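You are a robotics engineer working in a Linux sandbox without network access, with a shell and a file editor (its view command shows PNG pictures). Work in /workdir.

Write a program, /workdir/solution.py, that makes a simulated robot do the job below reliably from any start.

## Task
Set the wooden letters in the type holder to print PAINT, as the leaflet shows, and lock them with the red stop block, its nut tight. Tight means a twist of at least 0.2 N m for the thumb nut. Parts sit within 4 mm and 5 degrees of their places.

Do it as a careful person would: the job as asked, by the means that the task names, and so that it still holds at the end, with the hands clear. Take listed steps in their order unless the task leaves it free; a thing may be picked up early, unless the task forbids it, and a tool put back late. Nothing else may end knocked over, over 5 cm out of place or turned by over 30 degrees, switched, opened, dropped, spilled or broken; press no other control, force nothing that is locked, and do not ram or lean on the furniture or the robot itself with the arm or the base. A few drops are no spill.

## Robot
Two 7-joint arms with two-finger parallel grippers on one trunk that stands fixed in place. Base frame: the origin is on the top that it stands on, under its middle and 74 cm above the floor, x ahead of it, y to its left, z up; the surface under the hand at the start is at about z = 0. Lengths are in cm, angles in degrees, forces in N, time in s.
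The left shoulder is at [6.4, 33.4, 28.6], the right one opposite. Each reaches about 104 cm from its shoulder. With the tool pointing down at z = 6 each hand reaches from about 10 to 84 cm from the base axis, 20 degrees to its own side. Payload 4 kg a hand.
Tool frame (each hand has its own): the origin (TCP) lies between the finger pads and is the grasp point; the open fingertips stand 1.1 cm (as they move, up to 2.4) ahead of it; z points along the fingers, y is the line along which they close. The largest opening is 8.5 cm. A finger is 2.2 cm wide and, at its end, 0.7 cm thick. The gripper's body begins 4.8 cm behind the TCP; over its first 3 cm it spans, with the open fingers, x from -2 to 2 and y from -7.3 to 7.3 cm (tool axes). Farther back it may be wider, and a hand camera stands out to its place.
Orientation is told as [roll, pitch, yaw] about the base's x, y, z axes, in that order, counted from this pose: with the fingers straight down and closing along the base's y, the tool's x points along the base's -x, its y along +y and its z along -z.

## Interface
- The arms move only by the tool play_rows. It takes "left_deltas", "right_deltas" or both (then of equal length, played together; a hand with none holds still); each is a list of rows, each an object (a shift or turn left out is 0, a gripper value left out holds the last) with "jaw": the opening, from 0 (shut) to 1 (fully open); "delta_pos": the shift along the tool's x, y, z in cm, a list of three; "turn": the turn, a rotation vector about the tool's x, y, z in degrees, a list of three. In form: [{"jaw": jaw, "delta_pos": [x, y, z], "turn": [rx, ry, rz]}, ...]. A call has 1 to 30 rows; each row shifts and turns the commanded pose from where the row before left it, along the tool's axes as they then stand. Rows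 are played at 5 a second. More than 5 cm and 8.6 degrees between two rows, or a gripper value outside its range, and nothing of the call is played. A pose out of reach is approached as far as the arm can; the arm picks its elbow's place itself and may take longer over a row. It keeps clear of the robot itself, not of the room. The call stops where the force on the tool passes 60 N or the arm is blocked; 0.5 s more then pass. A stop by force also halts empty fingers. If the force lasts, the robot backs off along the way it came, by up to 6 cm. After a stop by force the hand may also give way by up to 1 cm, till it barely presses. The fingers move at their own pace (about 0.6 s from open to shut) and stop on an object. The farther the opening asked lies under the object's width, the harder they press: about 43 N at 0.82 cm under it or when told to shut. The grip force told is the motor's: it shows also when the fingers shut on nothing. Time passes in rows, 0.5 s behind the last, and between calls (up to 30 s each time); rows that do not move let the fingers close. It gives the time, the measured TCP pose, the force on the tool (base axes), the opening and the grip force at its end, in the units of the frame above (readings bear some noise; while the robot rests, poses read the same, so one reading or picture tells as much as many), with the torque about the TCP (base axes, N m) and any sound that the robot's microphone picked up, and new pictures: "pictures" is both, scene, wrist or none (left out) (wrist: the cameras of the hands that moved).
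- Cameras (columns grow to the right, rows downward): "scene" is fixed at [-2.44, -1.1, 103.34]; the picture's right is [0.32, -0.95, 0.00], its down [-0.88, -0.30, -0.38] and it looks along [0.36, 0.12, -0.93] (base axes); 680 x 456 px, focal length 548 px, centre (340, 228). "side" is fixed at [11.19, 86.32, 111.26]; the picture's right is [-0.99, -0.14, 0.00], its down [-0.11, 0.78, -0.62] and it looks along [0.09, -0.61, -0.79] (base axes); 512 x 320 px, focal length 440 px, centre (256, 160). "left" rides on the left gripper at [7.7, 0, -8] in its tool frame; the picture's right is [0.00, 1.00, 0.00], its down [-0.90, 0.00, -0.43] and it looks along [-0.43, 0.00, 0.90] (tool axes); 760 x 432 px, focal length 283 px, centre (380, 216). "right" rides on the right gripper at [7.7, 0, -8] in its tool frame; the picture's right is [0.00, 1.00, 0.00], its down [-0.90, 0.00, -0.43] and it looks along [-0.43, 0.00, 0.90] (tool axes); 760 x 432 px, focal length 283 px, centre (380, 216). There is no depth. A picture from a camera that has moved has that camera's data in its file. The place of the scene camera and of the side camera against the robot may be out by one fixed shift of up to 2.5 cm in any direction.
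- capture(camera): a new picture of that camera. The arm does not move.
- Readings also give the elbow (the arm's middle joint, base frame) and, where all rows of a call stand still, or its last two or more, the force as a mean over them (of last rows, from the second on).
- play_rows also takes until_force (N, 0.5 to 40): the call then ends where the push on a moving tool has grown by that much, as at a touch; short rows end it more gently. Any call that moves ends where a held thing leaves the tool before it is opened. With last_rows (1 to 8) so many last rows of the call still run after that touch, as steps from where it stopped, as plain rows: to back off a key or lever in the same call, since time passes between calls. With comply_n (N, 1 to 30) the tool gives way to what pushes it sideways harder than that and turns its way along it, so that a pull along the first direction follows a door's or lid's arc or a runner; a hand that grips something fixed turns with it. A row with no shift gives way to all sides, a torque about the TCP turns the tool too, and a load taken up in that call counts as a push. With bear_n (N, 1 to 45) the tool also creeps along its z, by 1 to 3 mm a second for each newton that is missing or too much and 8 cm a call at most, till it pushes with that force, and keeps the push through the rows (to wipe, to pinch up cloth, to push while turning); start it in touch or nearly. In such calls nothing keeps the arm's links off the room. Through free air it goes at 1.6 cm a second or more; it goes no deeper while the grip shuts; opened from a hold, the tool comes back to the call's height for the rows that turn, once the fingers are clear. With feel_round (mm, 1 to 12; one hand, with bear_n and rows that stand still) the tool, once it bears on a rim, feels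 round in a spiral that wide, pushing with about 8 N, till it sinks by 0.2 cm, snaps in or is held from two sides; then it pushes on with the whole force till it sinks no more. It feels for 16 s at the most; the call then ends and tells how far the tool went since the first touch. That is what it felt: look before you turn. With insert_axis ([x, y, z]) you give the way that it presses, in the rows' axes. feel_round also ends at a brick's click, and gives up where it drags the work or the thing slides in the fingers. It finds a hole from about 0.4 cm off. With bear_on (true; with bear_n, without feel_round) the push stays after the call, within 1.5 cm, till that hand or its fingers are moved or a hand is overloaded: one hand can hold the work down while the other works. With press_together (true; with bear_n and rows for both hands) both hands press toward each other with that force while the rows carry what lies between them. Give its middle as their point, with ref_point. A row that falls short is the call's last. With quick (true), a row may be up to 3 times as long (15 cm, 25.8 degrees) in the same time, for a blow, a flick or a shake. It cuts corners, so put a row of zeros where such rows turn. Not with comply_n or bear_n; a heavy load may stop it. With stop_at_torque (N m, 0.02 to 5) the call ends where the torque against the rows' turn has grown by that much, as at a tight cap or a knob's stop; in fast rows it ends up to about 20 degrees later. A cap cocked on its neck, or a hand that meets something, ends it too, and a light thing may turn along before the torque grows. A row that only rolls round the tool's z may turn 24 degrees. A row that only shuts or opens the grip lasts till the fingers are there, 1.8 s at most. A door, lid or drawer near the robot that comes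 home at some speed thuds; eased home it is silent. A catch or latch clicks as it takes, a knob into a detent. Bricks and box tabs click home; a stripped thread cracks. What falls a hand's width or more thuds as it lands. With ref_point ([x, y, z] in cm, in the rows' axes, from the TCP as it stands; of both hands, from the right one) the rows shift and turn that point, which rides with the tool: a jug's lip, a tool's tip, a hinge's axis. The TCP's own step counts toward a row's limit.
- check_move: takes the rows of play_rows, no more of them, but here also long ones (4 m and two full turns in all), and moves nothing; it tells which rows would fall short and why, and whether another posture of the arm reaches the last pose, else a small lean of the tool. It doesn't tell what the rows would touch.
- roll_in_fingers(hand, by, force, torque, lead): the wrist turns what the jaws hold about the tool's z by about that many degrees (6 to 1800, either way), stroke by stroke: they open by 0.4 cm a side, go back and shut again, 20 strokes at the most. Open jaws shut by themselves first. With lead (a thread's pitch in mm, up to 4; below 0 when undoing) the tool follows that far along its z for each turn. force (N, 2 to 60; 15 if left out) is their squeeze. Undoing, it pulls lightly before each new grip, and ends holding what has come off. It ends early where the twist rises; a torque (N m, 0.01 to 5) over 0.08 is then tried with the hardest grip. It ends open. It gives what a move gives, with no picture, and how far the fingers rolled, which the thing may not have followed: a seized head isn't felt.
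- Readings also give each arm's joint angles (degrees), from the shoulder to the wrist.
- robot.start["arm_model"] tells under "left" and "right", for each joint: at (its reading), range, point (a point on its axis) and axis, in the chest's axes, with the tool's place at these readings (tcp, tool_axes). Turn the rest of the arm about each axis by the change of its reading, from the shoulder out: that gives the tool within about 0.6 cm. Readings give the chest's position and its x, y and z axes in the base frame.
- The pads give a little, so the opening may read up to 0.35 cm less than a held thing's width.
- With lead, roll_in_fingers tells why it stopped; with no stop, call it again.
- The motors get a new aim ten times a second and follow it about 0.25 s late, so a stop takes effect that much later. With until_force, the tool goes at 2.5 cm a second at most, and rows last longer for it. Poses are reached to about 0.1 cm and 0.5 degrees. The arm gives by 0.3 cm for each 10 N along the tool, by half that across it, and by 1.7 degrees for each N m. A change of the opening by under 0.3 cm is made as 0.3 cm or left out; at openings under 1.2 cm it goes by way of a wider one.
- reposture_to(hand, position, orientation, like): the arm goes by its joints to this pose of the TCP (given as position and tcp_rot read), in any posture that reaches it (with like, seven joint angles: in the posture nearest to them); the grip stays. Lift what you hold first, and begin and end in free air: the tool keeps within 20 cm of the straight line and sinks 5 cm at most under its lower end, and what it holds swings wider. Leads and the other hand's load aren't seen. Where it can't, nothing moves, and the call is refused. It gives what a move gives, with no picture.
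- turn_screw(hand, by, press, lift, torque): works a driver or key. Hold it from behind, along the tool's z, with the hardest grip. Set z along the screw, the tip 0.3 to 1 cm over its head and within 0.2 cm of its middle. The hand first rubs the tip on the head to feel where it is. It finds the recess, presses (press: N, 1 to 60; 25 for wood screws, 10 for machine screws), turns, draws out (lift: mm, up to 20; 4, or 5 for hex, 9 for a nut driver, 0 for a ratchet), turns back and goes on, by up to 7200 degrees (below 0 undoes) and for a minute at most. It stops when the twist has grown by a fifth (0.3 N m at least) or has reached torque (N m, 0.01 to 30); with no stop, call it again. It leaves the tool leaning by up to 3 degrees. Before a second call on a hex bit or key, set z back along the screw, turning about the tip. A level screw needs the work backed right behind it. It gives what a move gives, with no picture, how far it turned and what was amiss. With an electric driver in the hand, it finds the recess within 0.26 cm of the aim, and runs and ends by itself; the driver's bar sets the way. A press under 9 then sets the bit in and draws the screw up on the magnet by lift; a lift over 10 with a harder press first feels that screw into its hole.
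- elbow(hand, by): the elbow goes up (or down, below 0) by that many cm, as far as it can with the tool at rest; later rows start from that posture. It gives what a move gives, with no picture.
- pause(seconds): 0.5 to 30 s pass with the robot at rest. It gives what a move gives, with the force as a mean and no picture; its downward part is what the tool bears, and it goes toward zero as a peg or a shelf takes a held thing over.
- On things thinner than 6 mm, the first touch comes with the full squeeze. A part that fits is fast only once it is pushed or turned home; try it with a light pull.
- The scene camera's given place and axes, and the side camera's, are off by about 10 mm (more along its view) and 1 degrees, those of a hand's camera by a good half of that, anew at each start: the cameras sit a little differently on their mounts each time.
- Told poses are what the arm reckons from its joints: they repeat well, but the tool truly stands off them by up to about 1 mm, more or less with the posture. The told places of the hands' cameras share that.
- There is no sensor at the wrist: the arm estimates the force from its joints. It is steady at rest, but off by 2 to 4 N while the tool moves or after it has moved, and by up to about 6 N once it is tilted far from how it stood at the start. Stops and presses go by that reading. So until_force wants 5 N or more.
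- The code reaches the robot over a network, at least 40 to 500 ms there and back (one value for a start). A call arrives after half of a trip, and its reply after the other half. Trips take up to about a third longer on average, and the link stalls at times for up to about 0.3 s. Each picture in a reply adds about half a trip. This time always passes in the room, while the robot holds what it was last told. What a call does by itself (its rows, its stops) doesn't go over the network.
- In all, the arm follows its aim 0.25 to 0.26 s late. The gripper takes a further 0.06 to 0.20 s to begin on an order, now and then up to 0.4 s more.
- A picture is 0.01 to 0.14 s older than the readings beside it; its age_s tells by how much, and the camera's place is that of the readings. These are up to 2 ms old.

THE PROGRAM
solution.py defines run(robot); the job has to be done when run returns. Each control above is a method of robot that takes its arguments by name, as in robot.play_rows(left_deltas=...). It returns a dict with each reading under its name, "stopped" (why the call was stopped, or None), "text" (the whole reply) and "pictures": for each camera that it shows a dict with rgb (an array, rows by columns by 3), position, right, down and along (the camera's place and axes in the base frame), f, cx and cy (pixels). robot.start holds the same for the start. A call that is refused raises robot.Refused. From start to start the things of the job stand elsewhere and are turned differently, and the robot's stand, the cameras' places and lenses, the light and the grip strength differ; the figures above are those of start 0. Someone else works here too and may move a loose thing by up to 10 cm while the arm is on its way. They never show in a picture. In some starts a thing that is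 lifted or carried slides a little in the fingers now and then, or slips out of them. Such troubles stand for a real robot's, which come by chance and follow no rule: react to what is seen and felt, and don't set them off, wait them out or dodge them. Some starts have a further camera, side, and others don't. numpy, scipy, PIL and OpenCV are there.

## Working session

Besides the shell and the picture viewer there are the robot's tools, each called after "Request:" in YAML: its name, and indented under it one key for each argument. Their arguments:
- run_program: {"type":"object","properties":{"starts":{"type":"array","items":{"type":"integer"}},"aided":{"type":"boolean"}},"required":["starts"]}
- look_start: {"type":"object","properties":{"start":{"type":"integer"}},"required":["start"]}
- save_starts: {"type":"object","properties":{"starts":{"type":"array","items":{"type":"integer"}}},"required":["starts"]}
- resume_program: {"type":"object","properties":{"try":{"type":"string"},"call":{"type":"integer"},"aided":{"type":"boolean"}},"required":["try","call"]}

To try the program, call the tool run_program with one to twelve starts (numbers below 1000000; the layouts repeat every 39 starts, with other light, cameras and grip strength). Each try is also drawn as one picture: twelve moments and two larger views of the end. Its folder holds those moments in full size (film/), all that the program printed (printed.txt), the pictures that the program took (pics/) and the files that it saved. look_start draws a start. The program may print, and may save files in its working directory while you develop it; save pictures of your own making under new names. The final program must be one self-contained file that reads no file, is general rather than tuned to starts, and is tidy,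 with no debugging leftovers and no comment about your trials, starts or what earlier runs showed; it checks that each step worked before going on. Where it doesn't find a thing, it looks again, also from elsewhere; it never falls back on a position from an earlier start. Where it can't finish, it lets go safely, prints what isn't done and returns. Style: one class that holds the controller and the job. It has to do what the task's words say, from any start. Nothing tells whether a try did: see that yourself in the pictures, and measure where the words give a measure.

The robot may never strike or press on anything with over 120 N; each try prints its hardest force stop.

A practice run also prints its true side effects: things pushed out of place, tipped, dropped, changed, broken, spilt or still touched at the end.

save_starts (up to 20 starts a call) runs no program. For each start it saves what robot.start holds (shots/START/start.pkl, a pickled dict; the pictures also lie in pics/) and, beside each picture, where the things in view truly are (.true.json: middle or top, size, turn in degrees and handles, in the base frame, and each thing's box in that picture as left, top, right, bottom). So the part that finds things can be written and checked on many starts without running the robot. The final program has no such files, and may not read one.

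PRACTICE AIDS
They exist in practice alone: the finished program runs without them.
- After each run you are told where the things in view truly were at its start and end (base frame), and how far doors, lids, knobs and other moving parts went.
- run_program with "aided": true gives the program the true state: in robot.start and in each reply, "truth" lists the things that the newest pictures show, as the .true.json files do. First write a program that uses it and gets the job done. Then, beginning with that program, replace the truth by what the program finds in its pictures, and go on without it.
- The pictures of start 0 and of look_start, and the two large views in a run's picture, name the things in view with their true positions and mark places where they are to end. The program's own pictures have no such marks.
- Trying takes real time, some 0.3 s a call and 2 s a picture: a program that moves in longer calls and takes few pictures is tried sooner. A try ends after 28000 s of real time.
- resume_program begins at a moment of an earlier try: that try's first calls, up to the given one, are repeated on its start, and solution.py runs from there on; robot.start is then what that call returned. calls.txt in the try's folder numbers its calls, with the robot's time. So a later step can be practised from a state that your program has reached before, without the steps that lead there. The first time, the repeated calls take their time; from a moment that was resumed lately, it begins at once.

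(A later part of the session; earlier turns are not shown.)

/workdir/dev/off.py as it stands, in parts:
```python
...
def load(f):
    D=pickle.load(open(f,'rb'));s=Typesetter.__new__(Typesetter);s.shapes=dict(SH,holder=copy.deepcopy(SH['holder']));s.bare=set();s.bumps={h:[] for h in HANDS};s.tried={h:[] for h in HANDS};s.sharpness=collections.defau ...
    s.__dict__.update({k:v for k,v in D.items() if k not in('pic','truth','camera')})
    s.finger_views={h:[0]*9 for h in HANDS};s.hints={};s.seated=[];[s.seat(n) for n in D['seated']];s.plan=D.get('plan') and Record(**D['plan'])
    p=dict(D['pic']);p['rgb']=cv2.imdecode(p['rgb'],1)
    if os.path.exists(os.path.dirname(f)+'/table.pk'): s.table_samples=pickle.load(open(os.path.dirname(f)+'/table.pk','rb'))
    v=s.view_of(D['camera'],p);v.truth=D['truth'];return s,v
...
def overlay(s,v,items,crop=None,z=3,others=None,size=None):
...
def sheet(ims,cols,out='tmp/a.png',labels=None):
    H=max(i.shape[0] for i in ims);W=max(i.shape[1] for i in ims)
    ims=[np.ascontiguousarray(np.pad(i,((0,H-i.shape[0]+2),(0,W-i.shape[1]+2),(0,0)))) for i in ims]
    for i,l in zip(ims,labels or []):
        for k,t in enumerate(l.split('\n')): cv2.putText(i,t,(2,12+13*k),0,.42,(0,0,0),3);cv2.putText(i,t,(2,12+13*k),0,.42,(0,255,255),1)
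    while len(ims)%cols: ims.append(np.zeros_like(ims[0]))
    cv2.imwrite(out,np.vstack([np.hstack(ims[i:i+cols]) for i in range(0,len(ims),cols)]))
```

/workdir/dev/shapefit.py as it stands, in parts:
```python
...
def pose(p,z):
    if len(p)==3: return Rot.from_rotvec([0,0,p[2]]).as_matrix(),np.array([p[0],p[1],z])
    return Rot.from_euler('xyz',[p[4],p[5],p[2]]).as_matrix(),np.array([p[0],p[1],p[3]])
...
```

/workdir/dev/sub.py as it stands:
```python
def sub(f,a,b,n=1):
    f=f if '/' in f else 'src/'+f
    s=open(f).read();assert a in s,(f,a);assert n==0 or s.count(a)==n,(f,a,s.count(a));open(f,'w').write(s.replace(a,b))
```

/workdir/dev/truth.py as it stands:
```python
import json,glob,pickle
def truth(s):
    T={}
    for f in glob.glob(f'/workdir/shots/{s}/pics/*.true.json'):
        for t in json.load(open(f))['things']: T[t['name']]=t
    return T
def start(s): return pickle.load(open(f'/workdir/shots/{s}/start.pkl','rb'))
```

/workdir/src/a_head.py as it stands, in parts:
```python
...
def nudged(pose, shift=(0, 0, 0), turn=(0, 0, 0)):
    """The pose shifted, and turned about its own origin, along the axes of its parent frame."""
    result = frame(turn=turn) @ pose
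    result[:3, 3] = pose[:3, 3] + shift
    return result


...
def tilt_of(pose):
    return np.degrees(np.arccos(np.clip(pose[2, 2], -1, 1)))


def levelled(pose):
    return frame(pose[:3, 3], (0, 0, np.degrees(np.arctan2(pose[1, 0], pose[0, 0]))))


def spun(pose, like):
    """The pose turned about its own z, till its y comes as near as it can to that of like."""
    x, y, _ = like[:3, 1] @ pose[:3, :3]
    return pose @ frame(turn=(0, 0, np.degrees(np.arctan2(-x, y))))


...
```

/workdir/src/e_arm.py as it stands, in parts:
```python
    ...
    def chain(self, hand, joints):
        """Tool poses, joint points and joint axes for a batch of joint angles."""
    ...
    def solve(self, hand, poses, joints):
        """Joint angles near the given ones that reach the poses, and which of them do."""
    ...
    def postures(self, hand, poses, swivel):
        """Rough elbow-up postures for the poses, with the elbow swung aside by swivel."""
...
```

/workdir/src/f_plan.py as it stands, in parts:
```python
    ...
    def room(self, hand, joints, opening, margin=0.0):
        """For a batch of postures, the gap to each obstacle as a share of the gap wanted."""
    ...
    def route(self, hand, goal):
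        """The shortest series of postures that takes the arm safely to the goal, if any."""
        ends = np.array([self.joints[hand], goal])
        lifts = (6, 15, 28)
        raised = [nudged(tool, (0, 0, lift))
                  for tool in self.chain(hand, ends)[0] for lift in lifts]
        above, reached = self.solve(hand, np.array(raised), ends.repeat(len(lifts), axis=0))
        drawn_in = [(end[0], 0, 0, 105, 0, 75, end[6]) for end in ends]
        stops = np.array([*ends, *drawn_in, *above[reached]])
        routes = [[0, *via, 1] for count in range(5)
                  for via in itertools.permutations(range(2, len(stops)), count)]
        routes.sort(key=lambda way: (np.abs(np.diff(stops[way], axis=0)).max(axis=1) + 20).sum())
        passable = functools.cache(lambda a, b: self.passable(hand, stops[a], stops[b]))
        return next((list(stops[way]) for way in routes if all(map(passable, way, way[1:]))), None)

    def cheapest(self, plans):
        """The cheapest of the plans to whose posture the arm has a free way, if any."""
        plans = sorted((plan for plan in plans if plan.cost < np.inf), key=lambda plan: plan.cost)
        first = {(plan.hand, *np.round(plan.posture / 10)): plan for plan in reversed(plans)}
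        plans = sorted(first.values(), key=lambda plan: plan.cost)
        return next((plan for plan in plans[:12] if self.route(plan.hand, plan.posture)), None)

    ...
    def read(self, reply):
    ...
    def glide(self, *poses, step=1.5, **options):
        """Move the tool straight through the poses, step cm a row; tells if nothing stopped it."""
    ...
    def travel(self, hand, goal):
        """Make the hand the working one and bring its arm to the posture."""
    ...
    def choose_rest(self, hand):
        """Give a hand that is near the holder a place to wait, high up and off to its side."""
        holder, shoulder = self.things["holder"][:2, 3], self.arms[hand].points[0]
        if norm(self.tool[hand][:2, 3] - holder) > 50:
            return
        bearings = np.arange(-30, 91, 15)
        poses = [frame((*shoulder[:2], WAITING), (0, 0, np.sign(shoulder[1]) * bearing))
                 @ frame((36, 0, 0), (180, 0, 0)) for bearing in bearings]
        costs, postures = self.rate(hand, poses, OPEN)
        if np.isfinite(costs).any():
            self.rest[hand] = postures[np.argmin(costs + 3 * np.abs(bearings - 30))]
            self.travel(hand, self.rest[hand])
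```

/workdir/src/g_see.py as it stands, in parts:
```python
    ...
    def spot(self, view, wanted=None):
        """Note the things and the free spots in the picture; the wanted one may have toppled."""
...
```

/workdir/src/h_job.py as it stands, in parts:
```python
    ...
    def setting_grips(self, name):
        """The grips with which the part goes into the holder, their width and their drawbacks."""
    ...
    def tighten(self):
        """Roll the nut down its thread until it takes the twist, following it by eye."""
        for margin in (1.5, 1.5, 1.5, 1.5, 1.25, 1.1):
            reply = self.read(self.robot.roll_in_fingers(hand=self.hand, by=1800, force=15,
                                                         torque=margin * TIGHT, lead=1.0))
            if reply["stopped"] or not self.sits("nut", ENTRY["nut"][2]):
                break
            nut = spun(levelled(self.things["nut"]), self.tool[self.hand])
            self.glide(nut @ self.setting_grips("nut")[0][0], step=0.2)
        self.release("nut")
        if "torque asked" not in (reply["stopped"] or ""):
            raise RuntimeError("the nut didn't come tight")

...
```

```bash
cd /workdir && cat dev/off.py; cat dev/sub.py; ls runs/019_start30
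```

```text
# offline helpers: exec(open('dev/off.py').read())
import sys,os;sys.path.insert(0,'dev');os.environ['OPENBLAS_NUM_THREADS']=os.environ['OMP_NUM_THREADS']='1'
import pickle,glob,time,os
from truth import *
exec(''.join(open(f).read() for f in sorted(glob.glob('src/[a-z]_*.py'))))
np.set_printoptions(suppress=True,linewidth=200,precision=2)
cv2.setNumThreads(1)
TN={'type holder':'holder','stop block':'stop','thumb nut':'nut','poster type leaflet':'leaflet',**{f'letter {c.lower()} block':c for c in WIDTH}}
import copy;SH=Typesetter.build_shapes();PL=Typesetter(Record(start=start(0))).places
def load(f):
    D=pickle.load(open(f,'rb'));s=Typesetter.__new__(Typesetter);s.shapes=dict(SH,holder=copy.deepcopy(SH['holder']));s.bare=set();s.bumps={h:[] for h in HANDS};s.tried={h:[] for h in HANDS};s.sharpness=collections.defaultdict(float);s.places=PL
    s.__dict__.update({k:v for k,v in D.items() if k not in('pic','truth','camera')})
    s.finger_views={h:[0]*9 for h in HANDS};s.hints={};s.seated=[];[s.seat(n) for n in D['seated']];s.plan=D.get('plan') and Record(**D['plan'])
    p=dict(D['pic']);p['rgb']=cv2.imdecode(p['rgb'],1)
    if os.path.exists(os.path.dirname(f)+'/table.pk'): s.table_samples=pickle.load(open(os.path.dirname(f)+'/table.pk','rb'))
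    v=s.view_of(D['camera'],p);v.truth=D['truth'];return s,v
def tposes(ts,maxtilt=1):
    R={}
    for t in ts:
        n=TN.get(t['name'])
        if n=='leaflet': R[n]=frame([*t['centre'][:2],0],(0,0,t['yaw']))@frame((0,-9.65,.55),(60,0,0))
        elif n and t['tilt']<=maxtilt: R[n]=frame([*t['centre'][:2],t['foot_top_z'][0]],(0,0,t['yaw']))
    return R
def overlay(s,v,items,crop=None,z=3,others=None,size=None):
    im=cv2.resize(np.clip(v.rgb,0,255).astype(np.uint8)[...,::-1],None,fx=z,fy=z,interpolation=cv2.INTER_CUBIC);A=[]
    for n,P in items:
        pts,g,off,w=s.match_edges(n,P,v,2,s.things if others is None else others);at=s.pixels(v,pts);A.append(s.pixels(v,apply(inv(s.eye(v))@P,s.shapes[n].corners)))
        for a,o,ww in zip(at,off,w): cv2.circle(im,tuple(np.int32(((a+.5)*z-.5)*16).tolist()),24,(0,255,0) if abs(o)<.8 and ww>.2 else (0,0,255) if ww>.2 else (255,0,0),-1,cv2.LINE_AA,4)
    if crop:
        A=np.vstack(A);lo=np.clip(A.min(0)-crop,0,2*v.centre-10).astype(int)*z;hi=np.maximum(A.max(0)+crop,10).astype(int)*z;im=im[lo[1]:hi[1],lo[0]:hi[0]]
    if size: k=size/max(im.shape[:2]);im=cv2.resize(im,None,fx=k,fy=k,interpolation=cv2.INTER_AREA if k<1 else cv2.INTER_LINEAR)
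    return np.ascontiguousarray(im)
def sheet(ims,cols,out='tmp/a.png',labels=None):
    H=max(i.shape[0] for i in ims);W=max(i.shape[1] for i in ims)
    ims=[np.ascontiguousarray(np.pad(i,((0,H-i.shape[0]+2),(0,W-i.shape[1]+2),(0,0)))) for i in ims]
    for i,l in zip(ims,labels or []):
        for k,t in enumerate(l.split('\n')): cv2.putText(i,t,(2,12+13*k),0,.42,(0,0,0),3);cv2.putText(i,t,(2,12+13*k),0,.42,(0,255,255),1)
    while len(ims)%cols: ims.append(np.zeros_like(ims[0]))
    cv2.imwrite(out,np.vstack([np.hstack(ims[i:i+cols]) for i in range(0,len(ims),cols)]))
def sub(f,a,b,n=1):
    f=f if '/' in f else 'src/'+f
    s=open(f).read();assert a in s,(f,a);assert n==0 or s.count(a)==n,(f,a,s.count(a));open(f,'w').write(s.replace(a,b))
calls.txt
film
film.png
log.txt
pics
printed.txt
solution.py
v000_left.pkl
v000_right.pkl
v000_scene.pkl
v000_side.pkl
v002_left.pkl
v004_right.pkl
v006_right.pkl
```

View /workdir/runs/019_start30/film.png

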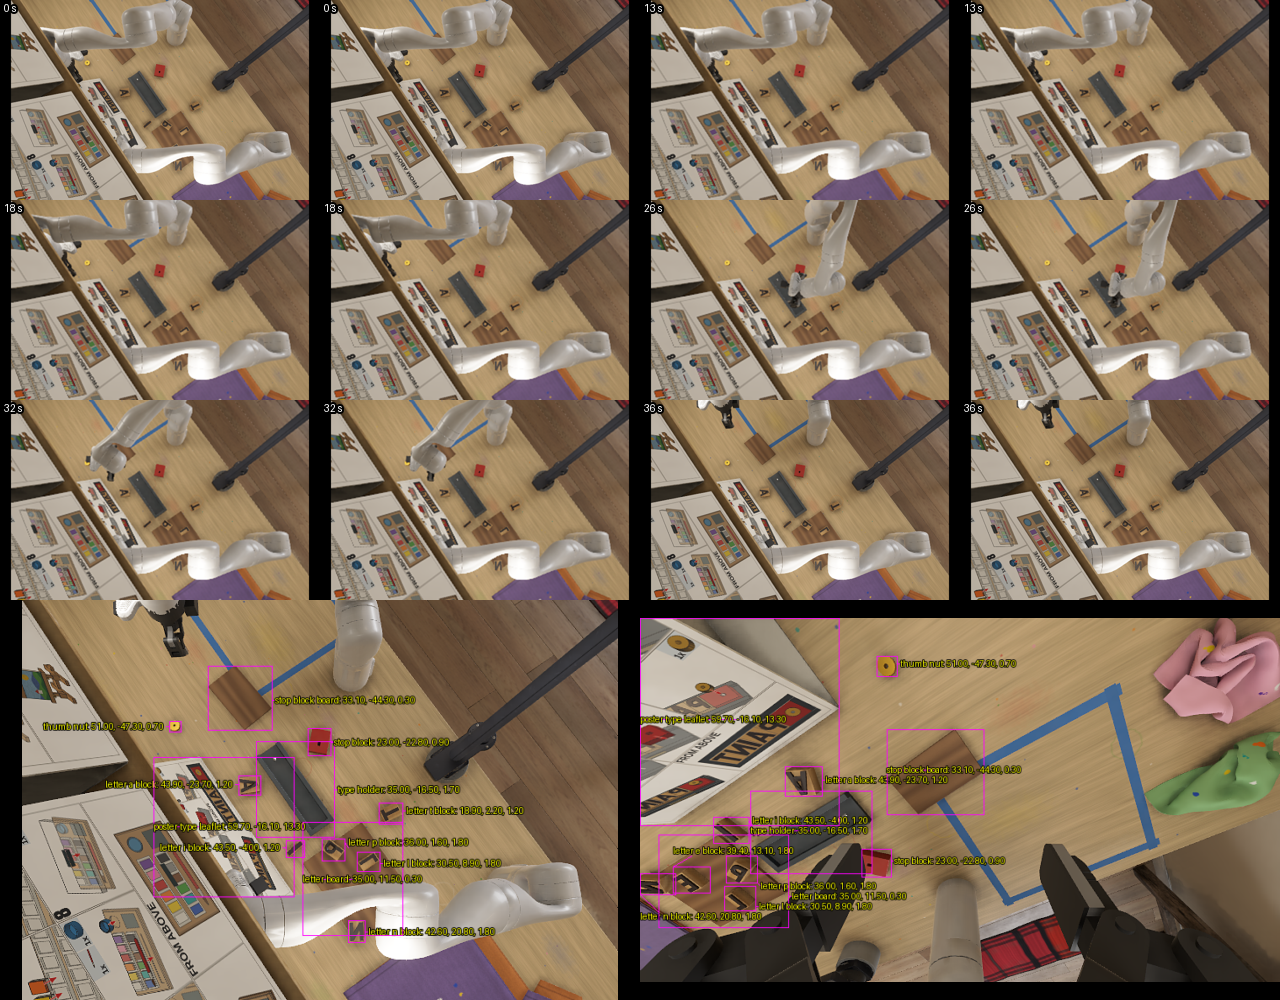

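```bash
cd /workdir && cat > tmp/t.py <<'E'
exec(open('dev/off.py').read())
s,v=load('runs/019_start30/v006_right.pkl');s.spot(v)
print(s.joints,s.things.keys(),s.things['leaflet'][:3,3])
s.joints['right']=s.rest['right']=np.array([-27,7,4,95,0,78,0.]);s.tool['right']=s.chain('right',s.joints['right'])[0][0]
def tr(h,g):
    print('goal',g); r=s.route(h,g);print(r)
    print(list(s.things))
    for goal in (g,np.r_[s.joints[h][0],0,0,105,0,75,s.joints[h][6]]):
        way=np.linspace(s.joints[h],goal,12);print(s.room(h,way,8.5,1.0)[:,-5:].round(2).T)
        print(s.chain(h,way)[1][:,3].round(0).T)
s.travel=tr
s.choose_rest('left')
print(s.chain('left',s.joints['left'])[1])
E
python tmp/t.py
```

```text
{'left': array([ 28.8,  52.2, -12.3,  20.8,  10.2, 107.3, 146.6]), 'right': array([  69.2,   15.3,   14. ,  118.2,   26.4,   54.5, -117.6])} dict_keys(['leaflet', 'A', 'nut', 'I', 'holder', 'stop']) [ 49.98 -16.08   0.52]
goal [-30.38   7.14  -0.23  94.59   0.02  78.28   0.17]
None
['leaflet', 'A', 'nut', 'I', 'holder', 'stop']
[[ 1.71  1.29  1.11  1.17  1.47  2.02  2.81  3.82  5.03  6.42  7.94  9.56]
 [ 0.7   0.39  0.14 -0.05 -0.17 -0.24 -0.24 -0.18 -0.05  0.15  0.94  2.29]
 [ 4.38  4.36  4.35  4.34  4.33  4.33  4.32  4.33  4.33  4.34  4.34  4.36]
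 [12.04 12.56 13.   13.32 13.55 13.59 13.44 13.18 12.79 12.28 11.66 10.93]
 [14.65 15.45 16.17 16.82 17.39 17.85 18.21 18.44 18.55 18.53 18.38 18.1 ]]
[[35. 35. 34. 32. 30. 28. 25. 22. 19. 16. 13. 10.]
 [18. 21. 24. 28. 30. 33. 35. 36. 37. 37. 37. 36.]
 [54. 57. 59. 61. 63. 64. 66. 67. 68. 69. 70. 70.]]
[[ 1.71  2.36  3.05  3.8   4.58  5.41  6.27  7.17  8.12  9.1  10.11 11.17]
 [ 0.7   0.32  0.03 -0.19 -0.32 -0.37 -0.32  0.04  0.76  1.68  2.73  3.87]
 [ 4.38  4.38  4.38  4.38  4.38  4.38  4.38  4.38  4.38  4.38  4.38  4.38]
 [12.04 12.   11.9  11.63 11.33 11.01 10.71 10.4  10.14  9.9   9.71  9.59]
 [14.65 14.54 14.48 14.5  14.61 14.79 15.   14.97 15.04 15.21 15.49 15.86]]
[[35. 33. 31. 29. 26. 24. 21. 18. 15. 12.  9.  6.]
 [18. 19. 20. 21. 22. 24. 25. 27. 28. 30. 32. 33.]
 [54. 57. 60. 62. 64. 66. 67. 68. 69. 70. 71. 71.]]
[[[ 5.99 32.99 15.75]
  [ 6.24 33.46 28.58]
  [21.12 26.01 41.48]
  [35.32 17.51 54.48]
  [51.57  6.08 60.82]
  [60.    0.51 63.99]
  [60.02  0.49 47.24]]]
```

```bash
cd /workdir && cat > tmp/e.py <<'E'
exec(open('dev/sub.py').read())
sub('f_plan.py','''        lifts = (6, 15, 28)
        raised = [nudged(tool, (0, 0, lift))
                  for tool in self.chain(hand, ends)[0] for lift in lifts]
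        above, reached = self.solve(hand, np.array(raised), ends.repeat(len(lifts), axis=0))
        drawn_in = [(end[0], 0, 0, 105, 0, 75, end[6]) for end in ends]
        stops = np.array([*ends, *drawn_in, *above[reached]])
''','''        shifts = (0, 0, 6), (0, 0, 15), (0, 0, 28), (-18, 0, 0)
        shifted = [nudged(tool, shift) for tool in self.chain(hand, ends)[0] for shift in shifts]
        nearby, reached = self.solve(hand, np.array(shifted), ends.repeat(len(shifts), axis=0))
        drawn_in = [(end[0], 0, 0, 105, 0, 75, end[6]) for end in ends]
        stops = np.array([*ends, *drawn_in, *nearby[reached]])
''')
sub('f_plan.py','''        if np.isfinite(costs).any():
            self.rest[hand] = postures[np.argmin(costs + 3 * np.abs(bearings - 30))]
            self.travel(hand, self.rest[hand])
''','''        plan = self.cheapest(Record(cost=cost, hand=hand, posture=posture)
                             for cost, posture in zip(costs + 3 * np.abs(bearings - 30), postures))
        if plan:
            self.travel(hand, plan.posture)
            self.rest[hand] = plan.posture
''')
sub('h_job.py','''            nut = spun(levelled(self.things["nut"]), self.tool[self.hand])
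            self.glide(nut @ self.setting_grips("nut")[0][0], step=0.2)
''','''            centred = levelled(self.things["nut"]) @ self.setting_grips("nut")[0][0]
            self.glide(spun(centred, self.tool[self.hand]), step=0.2)
''')
E
python tmp/e.py && python tmp/t.py | head -4; for s in 28 32 33; do grep -n "tighten l\|tighten r\|sits nut" runs/019_start$s/log.txt | cut -c1-230; done
```

```text
{'left': array([ 28.8,  52.2, -12.3,  20.8,  10.2, 107.3, 146.6]), 'right': array([  69.2,   15.3,   14. ,  118.2,   26.4,   54.5, -117.6])} dict_keys(['leaflet', 'A', 'nut', 'I', 'holder', 'stop']) [ 49.98 -16.08   0.52]
[[[ 5.99 32.99 15.75]
  [ 6.24 33.46 28.58]
  [21.12 26.01 41.48]
255:#173 tighten r 418.7 [25.42, -10.66, 5.86] [-0.9, -0.1, -5.3] F [0.3, 1.1, 1.8] w 3.84 [92, 38, 60, 134, -55, 39, -175] fingers rolled: 1000.0 | strokes: 6
258:  sits nut 0.8 [ 0.03  0.12 -0.15] [-0.1  0.   0. ]
261:#177 tighten r 489.6 [25.39, -10.69, 5.55] [0.1, -0.3, -5.2] F [-0.2, 1.2, 1.5] w 3.84 [89, 36, 56, 135, -56, 36, -174] fingers rolled: 900.0 | strokes: 6
264:  sits nut 0.79 [ 0.03  0.16 -0.45] [-0.1 -0.  -0. ]
267:#181 tighten r 510.2 [25.9, -11.22, 5.37] [-0.1, 0.0, 140.0] F [-0.7, 1.1, 3.2] w 0.0 [99, 74, 100, 136, -72, 86, -3] fingers rolled: 0.0 | strokes: 0 | stopped: the grip shut on nothing
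284:#193 tighten r 559.4 [23.62, -10.34, 5.69] [-0.2, 0.0, 136.4] F [-1.1, 1.2, 2.2] w 3.92 [73, 28, 28, 136, -34, 23, -60] fingers rolled: 270.0 | strokes: 4 | stopped: the twist at the wrist rose to the torque asked for
289:  sits nut 0.9 [ 0.05  0.03 -0.  ] [-0.  0.  0.]
254:#165 tighten l 399.2 [33.65, -15.07, 5.65] [1.1, 1.7, -72.1] F [-0.5, 0.3, -1.6] w 3.85 [37, 59, -49, 79, 47, 65, 159] fingers rolled: 880.0 | strokes: 6
257:  sits nut 0.92 [ 0.16  0.02 -0.2 ] [-0.   0.1  0.1]
260:#169 tighten l 470.3 [33.62, -15.01, 5.35] [0.0, 0.0, -72.6] F [-0.5, 0.2, 0.3] w 3.85 [34, 60, -52, 81, 50, 64, 158] fingers rolled: 900.0 | strokes: 6
263:  sits nut 0.86 [ 0.08  0.01 -0.31] [-0.   0.1  0. ]
266:#173 tighten l 533.9 [33.71, -15.04, 5.2] [-0.7, -0.5, 10.3] F [-1.1, 0.1, -0.9] w 3.85 [40, 55, -39, 82, 39, 56, 82] fingers rolled: 408.0 | strokes: 6
269:  sits nut 0.87 [-0.02  0.15 -0.51] [-0.1 -0.   0. ]
285:#185 tighten l 619.8 [33.6, -15.07, 5.77] [-0.1, -0.6, 4.6] F [-1.5, 0.3, 0.1] w 3.96 [42, 53, -34, 81, 33, 56, 91] fingers rolled: 499.0 | strokes: 7
288:  sits nut 0.82 [-0.    0.12 -0.48] [-0.1  0.   0. ]
291:#189 tighten l 650.9 [33.61, -15.02, 5.39] [0.1, -0.8, 118.5] F [-0.7, -0.5, -0.5] w 3.89 [56, 49, -7, 81, 6, 51, -3] fingers rolled: 58.0 | strokes: 4 | stopped: the twist at the wrist rose to the torque asked for
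296:  sits nut 0.9 [ 0.01 -0.01 -0.  ] [-0.  0. -0.]
232:#155 tighten l 385.6 [24.92, -10.35, 5.72] [0.9, 0.8, -90.0] F [0.7, 0.5, 0.6] w 3.84 [35, 56, -57, 98, 55, 59, 158] fingers rolled: 900.0 | strokes: 6
235:  sits nut 0.8 [ 0.12 -0.   -0.11] [0.  0.1 0.1]
238:#159 tighten l 458.0 [24.99, -10.31, 5.51] [0.0, -0.5, -89.9] F [0.2, -0.3, -0.9] w 3.84 [32, 57, -59, 99, 57, 59, 157] fingers rolled: 900.0 | strokes: 6
241:  sits nut 0.79 [ 0.11 -0.   -0.34] [0.  0.1 0.1]
244:#163 tighten l 497.6 [25.02, -10.34, 5.45] [-0.1, -0.4, -15.0] F [0.0, -1.0, -1.4] w 3.84 [40, 49, -43, 99, 43, 50, 92] fingers rolled: 331.0 | strokes: 4 | stopped: the twist at the wrist rose to the torque asked for
249:  sits nut 0.86 [ 0.01 -0.01 -0.  ] [0. 0. 0.]
```

```bash
cd /workdir && n=$(grep -n "plan I" runs/019_start29/log.txt | head -1 | cut -d: -f1); m=$(grep -n "plan A" runs/019_start29/log.txt | head -1 | cut -d: -f1); sed -n "$n,${m}p" runs/019_start29/log.txt | grep -v "picture\|set_jaws" | sed 's/ F \[[^]]*\]//' | cut -c1-150
```

```text
  plan I 0.9 s ('left', 543, np.float64(4.8), False)
#72 approach/travel/swing l 186.5 [36.37, -6.46, 13.54] [4.9, -9.2, 82.7] w 5.69 [55, 42, 1, 79, 2, 70, 42] 
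  spot I 2.1 s holder:0.1 P:0.3 E:0.2 L:0.3 missed ['I', 'A', 'stop', 'nut', 'leaflet']
#75 look_at/travel/swing l 192.7 [35.72, -0.18, 18.18] [0.2, 25.2, 90.5] w 8.47 [21, 20, -16, 116, -28, 33, 76] 
  spot I 2.5 s leaflet: holder:0.1 E:0.1 L:0.2 I:7.8/t24 missed ['A', 'P', 'stop', 'nut']
#77 look_at/travel/swing l 198.2 [39.86, 19.95, 18.13] [0.1, 25.1, 90.5] w 8.47 [-14, 18, -16, 119, -28, 46, 108] 
  spot I 2.6 s P:0.1 E:0.1 A:0.1 L:0.2 I:0.4/t92 missed ['holder', 'stop', 'nut', 'leaflet']
  plan I 2.7 s ('left', 842, np.float64(4.8), [24.0, -10.0, 0.2])
#79 approach/travel/swing l 210.5 [51.13, 19.25, 11.13] [-0.4, -23.6, -179.6] w 8.47 [12, 50, -2, 71, -4, 82, -13] 
  spot I 2.1 s P:0.2 missed ['holder', 'I', 'A', 'stop', 'nut', 'E', 'L', 'leaflet']
#81 look_at/travel/swing l 215.4 [48.81, 21.71, 14.87] [-12.3, 4.9, -177.1] w 8.47 [29, 29, 8, 102, 12, 51, -34] 
#82 look_at/travel/swing l 217.7 [41.67, 19.51, 18.22] [0.0, 25.1, -179.7] w 8.47 [44, 8, 14, 132, 30, 21, -56] 
  spot I 2.8 s leaflet: holder:0.2 E:0.1 P:0.0 I:0.2/t87 missed ['A', 'stop', 'nut', 'L']
  plan I 2.5 s ('left', 760, np.float64(4.8), [24.0, -10.0, 0.2])
#84 approach/travel/swing l 226.6 [50.35, 19.96, 11.42] [3.3, -18.7, 178.8] w 8.47 [10, 45, -3, 80, -5, 73, -10] 
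  spot I 2.4 s P:0.2 E:0.3 I:0.2/t90 missed ['holder', 'A', 'stop', 'nut', 'L', 'leaflet']
  plan I 2.7 s ('left', 624, np.float64(4.8), [24.0, -10.0, 0.2])
#87 straddle/glide l 234.3 [48.79, 19.31, 5.75] [-1.1, -21.4, 179.9] w 5.69  
  close I 0.74 [45.39 19.44  0.73] 89.2 [-0.04  0.03 -0.03] [ 0.6  0.5 -0.8]
#89 straddle/glide l 235.2 [48.34, 19.52, 4.77] [-0.5, -21.6, 179.7] w 5.69  
#90 straddle/glide l 237.6 [47.58, 19.48, 2.69] [-0.4, -21.1, -179.8] w 5.69  
#92 take/rise/glide l 239.9 [47.64, 19.44, 8.25] [-0.4, -21.0, -179.8] w 4.8  
#93 carry/travel/swing l 243.7 [38.4, 0.66, 17.59] [35.0, 8.8, 117.3] w 4.8 [4, 43, -35, 89, -12, 66, 39] 
#94 carry/travel/swing l 247.0 [24.98, -9.01, 35.29] [-0.3, 55.1, 44.7] w 4.8 [-8, 41, -71, 93, -18, 61, 89] 
#95 carry/travel/swing l 249.2 [24.94, -9.03, 7.3] [-0.4, 55.1, 44.8] w 4.8 [-1, 70, -56, 107, -4, 32, 106] 
#96 put_down/glide l 253.6 [24.94, -9.03, 2.77] [-0.4, 55.3, 44.8] w 4.8  
#98 release/withdraw/glide l 256.3 [29.01, -4.96, 6.66] [-0.5, 55.2, 44.7] w 5.69  
  plan I 0.8 s ('left', 541, np.float64(4.8), False)
#99 approach/travel/swing l 258.6 [29.03, -4.97, 21.74] [-0.7, 55.0, 44.8] w 5.69 [-11, 55, -64, 101, -10, 52, 100] 
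#100 approach/travel/swing l 261.3 [22.32, -6.57, 8.03] [18.2, 17.6, 47.9] w 5.69 [35, 47, -30, 95, 0, 55, 76] 
#101 approach/travel/swing l 264.1 [21.6, -12.33, 11.92] [-0.2, -12.8, 44.9] w 5.69 [80, 39, 4, 89, 10, 59, 53] 
  spot I 2.2 s holder:0.2 I:0.1 nut:0.3 missed ['A', 'P', 'stop', 'L', 'E', 'leaflet']
  plan I 0.8 s ('left', 341, np.float64(4.8), False)
#105 straddle/glide l 271.1 [23.52, -10.25, 6.33] [-1.0, 0.0, 44.1] w 5.69  
  close I 0.92 [24.06 -9.97 -0.19] 0.0 [-0.15 -0.02 -0.16] [-1.1  0.3  0.8]
#107 straddle/glide l 272.1 [23.77, -10.4, 5.25] [-0.2, 0.3, 44.6] w 5.69  
#108 straddle/glide l 274.4 [23.63, -10.35, 2.99] [0.0, -0.1, 44.6] w 5.69  
#110 take/rise/glide l 277.2 [23.67, -10.39, 8.49] [0.0, -0.1, 44.6] w 4.8  
#111 carry/travel/swing l 279.7 [35.29, -12.02, 8.54] [0.1, 0.0, 87.5] w 4.8 [56, 44, -1, 85, 1, 52, 35] 
  held I 0.66 [-0.15  0.    0.02] [-0.  -1.7  0. ]
  holder 0.91 [-0.03  0.08 -0.04] [0.3 0.  0.3]
#113 insert/lower/glide l 281.8 [35.46, -12.0, 5.62] [0.1, 1.3, 88.5] w 4.8  
  held I 0.54 [ 0.05 -0.   -0.04] [-0.  -5.2  0. ]
  holder 0.89 [-0.02  0.01 -0.  ] [-0. -0.  0.]
#115 insert/glide l 283.5 [35.45, -11.77, 5.38] [-0.2, 6.8, 87.9] w 4.8  
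#116 insert/glide l 286.0 [35.38, -11.71, 4.05] [0.0, 6.5, 88.3] w 4.8  
#117 insert/glide l 288.8 [35.38, -11.19, 4.07] [-0.1, 6.8, 88.1] w 4.8  
#119 release/withdraw/glide l 292.1 [35.36, -10.11, 10.92] [-0.1, 6.8, 88.1] w 5.69  
  holder 0.91 [ 0.02 -0.01 -0.  ] [-0.1  0.  -0. ]
  sits I 0.82 [ 0.23 -0.05 -0.  ] [ 0.   0.1 -0. ]
Setback: the I doesn't sit in its place
  plan I 0.8 s ('left', 422, np.float64(4.8), False)
#121 approach/travel/swing l 294.7 [35.32, -11.7, 12.98] [0.1, -0.4, 88.0] w 5.69 [55, 40, -2, 82, 2, 58, 34] 
  spot I 2.9 s I:24.1 L:0.3 missed ['holder', 'A', 'P', 'stop', 'nut', 'leaflet', 'E']
  plan I 0.8 s ('left', 494, np.float64(4.8), False)
#124 approach/travel/swing l 302.0 [39.49, 12.86, 12.58] [0.9, 3.7, 88.6] w 8.47 [24, 25, -6, 113, -2, 41, 64] 
  spot I 1.9 s P:0.2 E:0.1 L:0.2 missed ['holder', 'A', 'stop', 'nut', 'leaflet']
#126 look_at/travel/swing l 306.4 [36.79, 15.27, 18.14] [0.2, 25.3, 135.4] w 8.47 [7, 5, -14, 136, -29, 18, 49] 
  spot I 3.5 s holder:0.2 P:0.1 E:0.1 L:0.2 I:1.0/t21 missed ['A', 'stop', 'nut', 'leaflet']
#128 look_at/travel/swing l 312.5 [35.28, -8.8, 18.11] [0.1, 25.2, 90.4] w 8.47 [33, 25, -15, 107, -20, 32, 60] 
  spot I 2.5 s leaflet: holder:0.1 I:0.1 nut:0.1 missed ['A', 'P', 'stop', 'L', 'E']
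  plan I 0.8 s ('left', 518, np.float64(4.8), False)
#130 approach/travel/swing l 318.0 [35.33, -11.76, 13.23] [-0.1, 0.0, 88.3] w 8.47 [57, 40, 0, 82, 0, 58, 35] 
  spot I 3.2 s I:24.2 L:0.2 missed ['holder', 'A', 'P', 'stop', 'nut', 'leaflet', 'E']
  plan I 0.8 s ('left', 481, np.float64(4.8), False)
#132 approach/travel/swing l 324.3 [39.52, 12.84, 12.41] [1.0, 3.2, 88.5] w 8.47 [25, 25, -4, 113, -2, 41, 64] 
  spot I 1.7 s P:0.2 E:0.1 L:0.2 missed ['holder', 'A', 'stop', 'nut', 'leaflet']
#134 look_at/travel/swing l 328.6 [36.8, 15.37, 18.19] [0.4, 25.1, 135.5] w 8.47 [6, 5, -16, 136, -29, 18, 49] 
  spot I 3.8 s holder:0.2 P:0.1 E:0.1 L:0.2 I:10.5/t44 missed ['A', 'stop', 'nut', 'leaflet']
  plan I 0.8 s ('left', 1057, np.float64(4.8), False)
#136 approach/travel/swing l 339.2 [37.81, 0.22, 13.42] [-2.1, -12.5, -163.9] w 8.47 [38, 36, -3, 90, -8, 62, -52] 
#137 approach/travel/swing l 344.9 [34.35, -7.94, 9.72] [1.5, 43.7, -90.5] w 8.47 [70, 68, 12, 45, 10, 106, -151] 
  spot I 2.4 s holder:0.0 P:0.0 E:0.2 I:0.1 L:0.3 missed ['A', 'stop', 'nut', 'leaflet']
Setback: the I could not be approached
  plan I 0.8 s ('left', 874, np.float64(4.8), False)
#139 approach/travel/swing l 351.5 [35.26, -11.74, 12.98] [0.7, 0.2, -91.7] w 8.47 [58, 40, 2, 83, -1, 57, -144] 
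  spot I 2.0 s holder:0.1 I:0.2 nut:0.1 missed ['A', 'P', 'stop', 'L', 'leaflet', 'E']
  plan I 0.8 s ('left', 384, np.float64(4.8), False)
#142 straddle/glide l 357.1 [35.2, -11.69, 7.71] [3.4, 2.1, -90.6] w 5.69  
  close I 0.76 [ 35.33 -10.99   0.93] 4.4 [ 0.08 -0.22 -0.34] [-5.3  1.6 -2.4]
#144 straddle/glide l 358.2 [35.44, -11.83, 6.27] [-2.1, 3.7, -92.8] w 5.69  
#145 straddle/glide l 360.6 [35.38, -11.81, 4.07] [-2.0, 4.2, -92.7] w 5.69  
#147 take/rise/glide l 363.6 [35.38, -11.79, 9.62] [-1.9, 4.2, -92.7] w 4.84  
#148 carry/travel/swing l 364.9 [35.43, -12.12, 8.61] [-0.1, 0.5, -92.2] w 4.84 [58, 44, 3, 84, -2, 53, -143] 
  held I 0.86 [-0.15  0.    0.08] [-0.  -2.8  0.2]
  holder 0.96 [0.02 0.03 0.04] [ 0. -0.  0.]
#150 insert/lower/glide l 367.1 [35.39, -12.16, 5.71] [0.2, 3.1, -91.7] w 4.84  
  held I 0.83 [-0.02  0.01 -0.12] [-0.  -3.7  0.1]
  holder 0.94 [-0.04 -0.01 -0.02] [-0.  0.  0.]
#152 insert/glide l 368.6 [35.45, -12.3, 5.38] [0.0, 7.0, -91.7] w 4.8  
#153 insert/glide l 371.2 [35.39, -12.32, 4.16] [-0.1, 6.9, -91.7] w 4.8  
#154 insert/glide l 373.9 [35.37, -11.69, 4.2] [0.0, 6.4, -92.0] w 4.8  
#156 release/withdraw/glide l 377.2 [35.41, -12.26, 11.16] [-0.4, 7.0, -92.1] w 5.69  
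  holder 0.97 [ 0.01 -0.01 -0.01] [ 0.  -0.  -0.1]
  sits I 0.83 [ 0.02 -0.06  0.  ] [0.  0.  0.3]
  plan A 0.5 s ('right', 979, np.float64(4.8), False)
```

```bash
cd /workdir && cat > tmp/t.py <<'E'
exec(open('dev/off.py').read())
ims=[]
for f in ('123','131','080'):
    s,v=load(f'runs/019_start29/v{f}_left.pkl');s.spot(v,'I')
    print(f)
    for r in sorted([r for r in v.log if r.name in'IE'],key=lambda r:-r.score)[:7]: print(' ',r.name,r.taken,r.toppled,r.pose[:3,3],round(tilt_of(r.pose)),'e%.2f c%.2f p%.2f s%.2f res%.0f sc%.1f'%(r.edges,r.colours,r.pattern,r.seen,r.resolution,r.score))
    ims.append(overlay(s,v,[(r.name,r.pose) for r in v.log if r.taken],z=1))
sheet(ims,2)
E
python tmp/t.py
```

```text
123
  I False True [39.25 12.21  0.43] 13 e0.80 c0.90 p0.97 s1.00 res7 sc51.3
  I False True [39.25 12.21  0.43] 13 e0.80 c0.90 p0.97 s1.00 res7 sc51.3
  I True False [39.29 12.6   0.35] 4 e0.58 c0.89 p0.94 s1.00 res7 sc42.0
  I False False [30.31  8.82  0.11] 3 e0.73 c0.81 p0.76 s1.00 res8 sc40.2
  E False False [39.32 13.31  0.3 ] 4 e0.51 c0.85 p0.60 s0.89 res7 sc30.3
  I False False [46.33 11.51  0.27] 1 e0.64 c0.89 p0.65 s0.56 res7 sc28.6
  E False False [30.29  9.44  0.15] 3 e0.57 c0.74 p0.52 s1.00 res8 sc27.4
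131
  I False False [30.33  8.87  0.08] 1 e0.90 c0.73 p0.79 s1.00 res8 sc43.9
  I True False [39.32 12.74  0.26] 3 e0.61 c0.88 p0.96 s1.00 res7 sc43.4
  I False True [39.29 12.63  0.44] 2 e0.62 c0.88 p0.88 s1.00 res7 sc41.0
  I False True [39.29 12.63  0.44] 2 e0.62 c0.88 p0.88 s1.00 res7 sc41.0
  E False False [39.33 13.35  0.32] 2 e0.60 c0.83 p0.61 s0.91 res7 sc33.3
  I False False [46.46 11.48  0.29] 3 e0.72 c0.86 p0.65 s0.54 res7 sc30.1
  E False False [ 35.38 -10.36   0.76] 1 e0.55 c0.67 p0.24 s1.00 res12 sc18.2
080
  E False False [47.26 13.1   0.74] 4 e0.44 c0.74 p0.37 s1.00 res12 sc24.0
  I False False [48.83 19.38  0.15] 1 e0.33 c0.61 p0.48 s1.00 res14 sc15.7
  I False False [40.34 12.05  0.2 ] 4 e0.50 c0.62 p0.32 s0.99 res10 sc12.7
  E False False [53.12  5.08  1.04] 2 e0.38 c0.50 p0.28 s1.00 res12 sc4.9
  I False True [42.18 11.49  0.68] 33 e0.35 c0.58 p0.25 s1.00 res11 sc2.7
  I False True [42.18 11.49  0.68] 33 e0.35 c0.58 p0.25 s1.00 res11 sc2.7
  I False True [42.71 13.3   1.35] 29 e0.42 c0.67 p0.06 s1.00 res11 sc1.8
```

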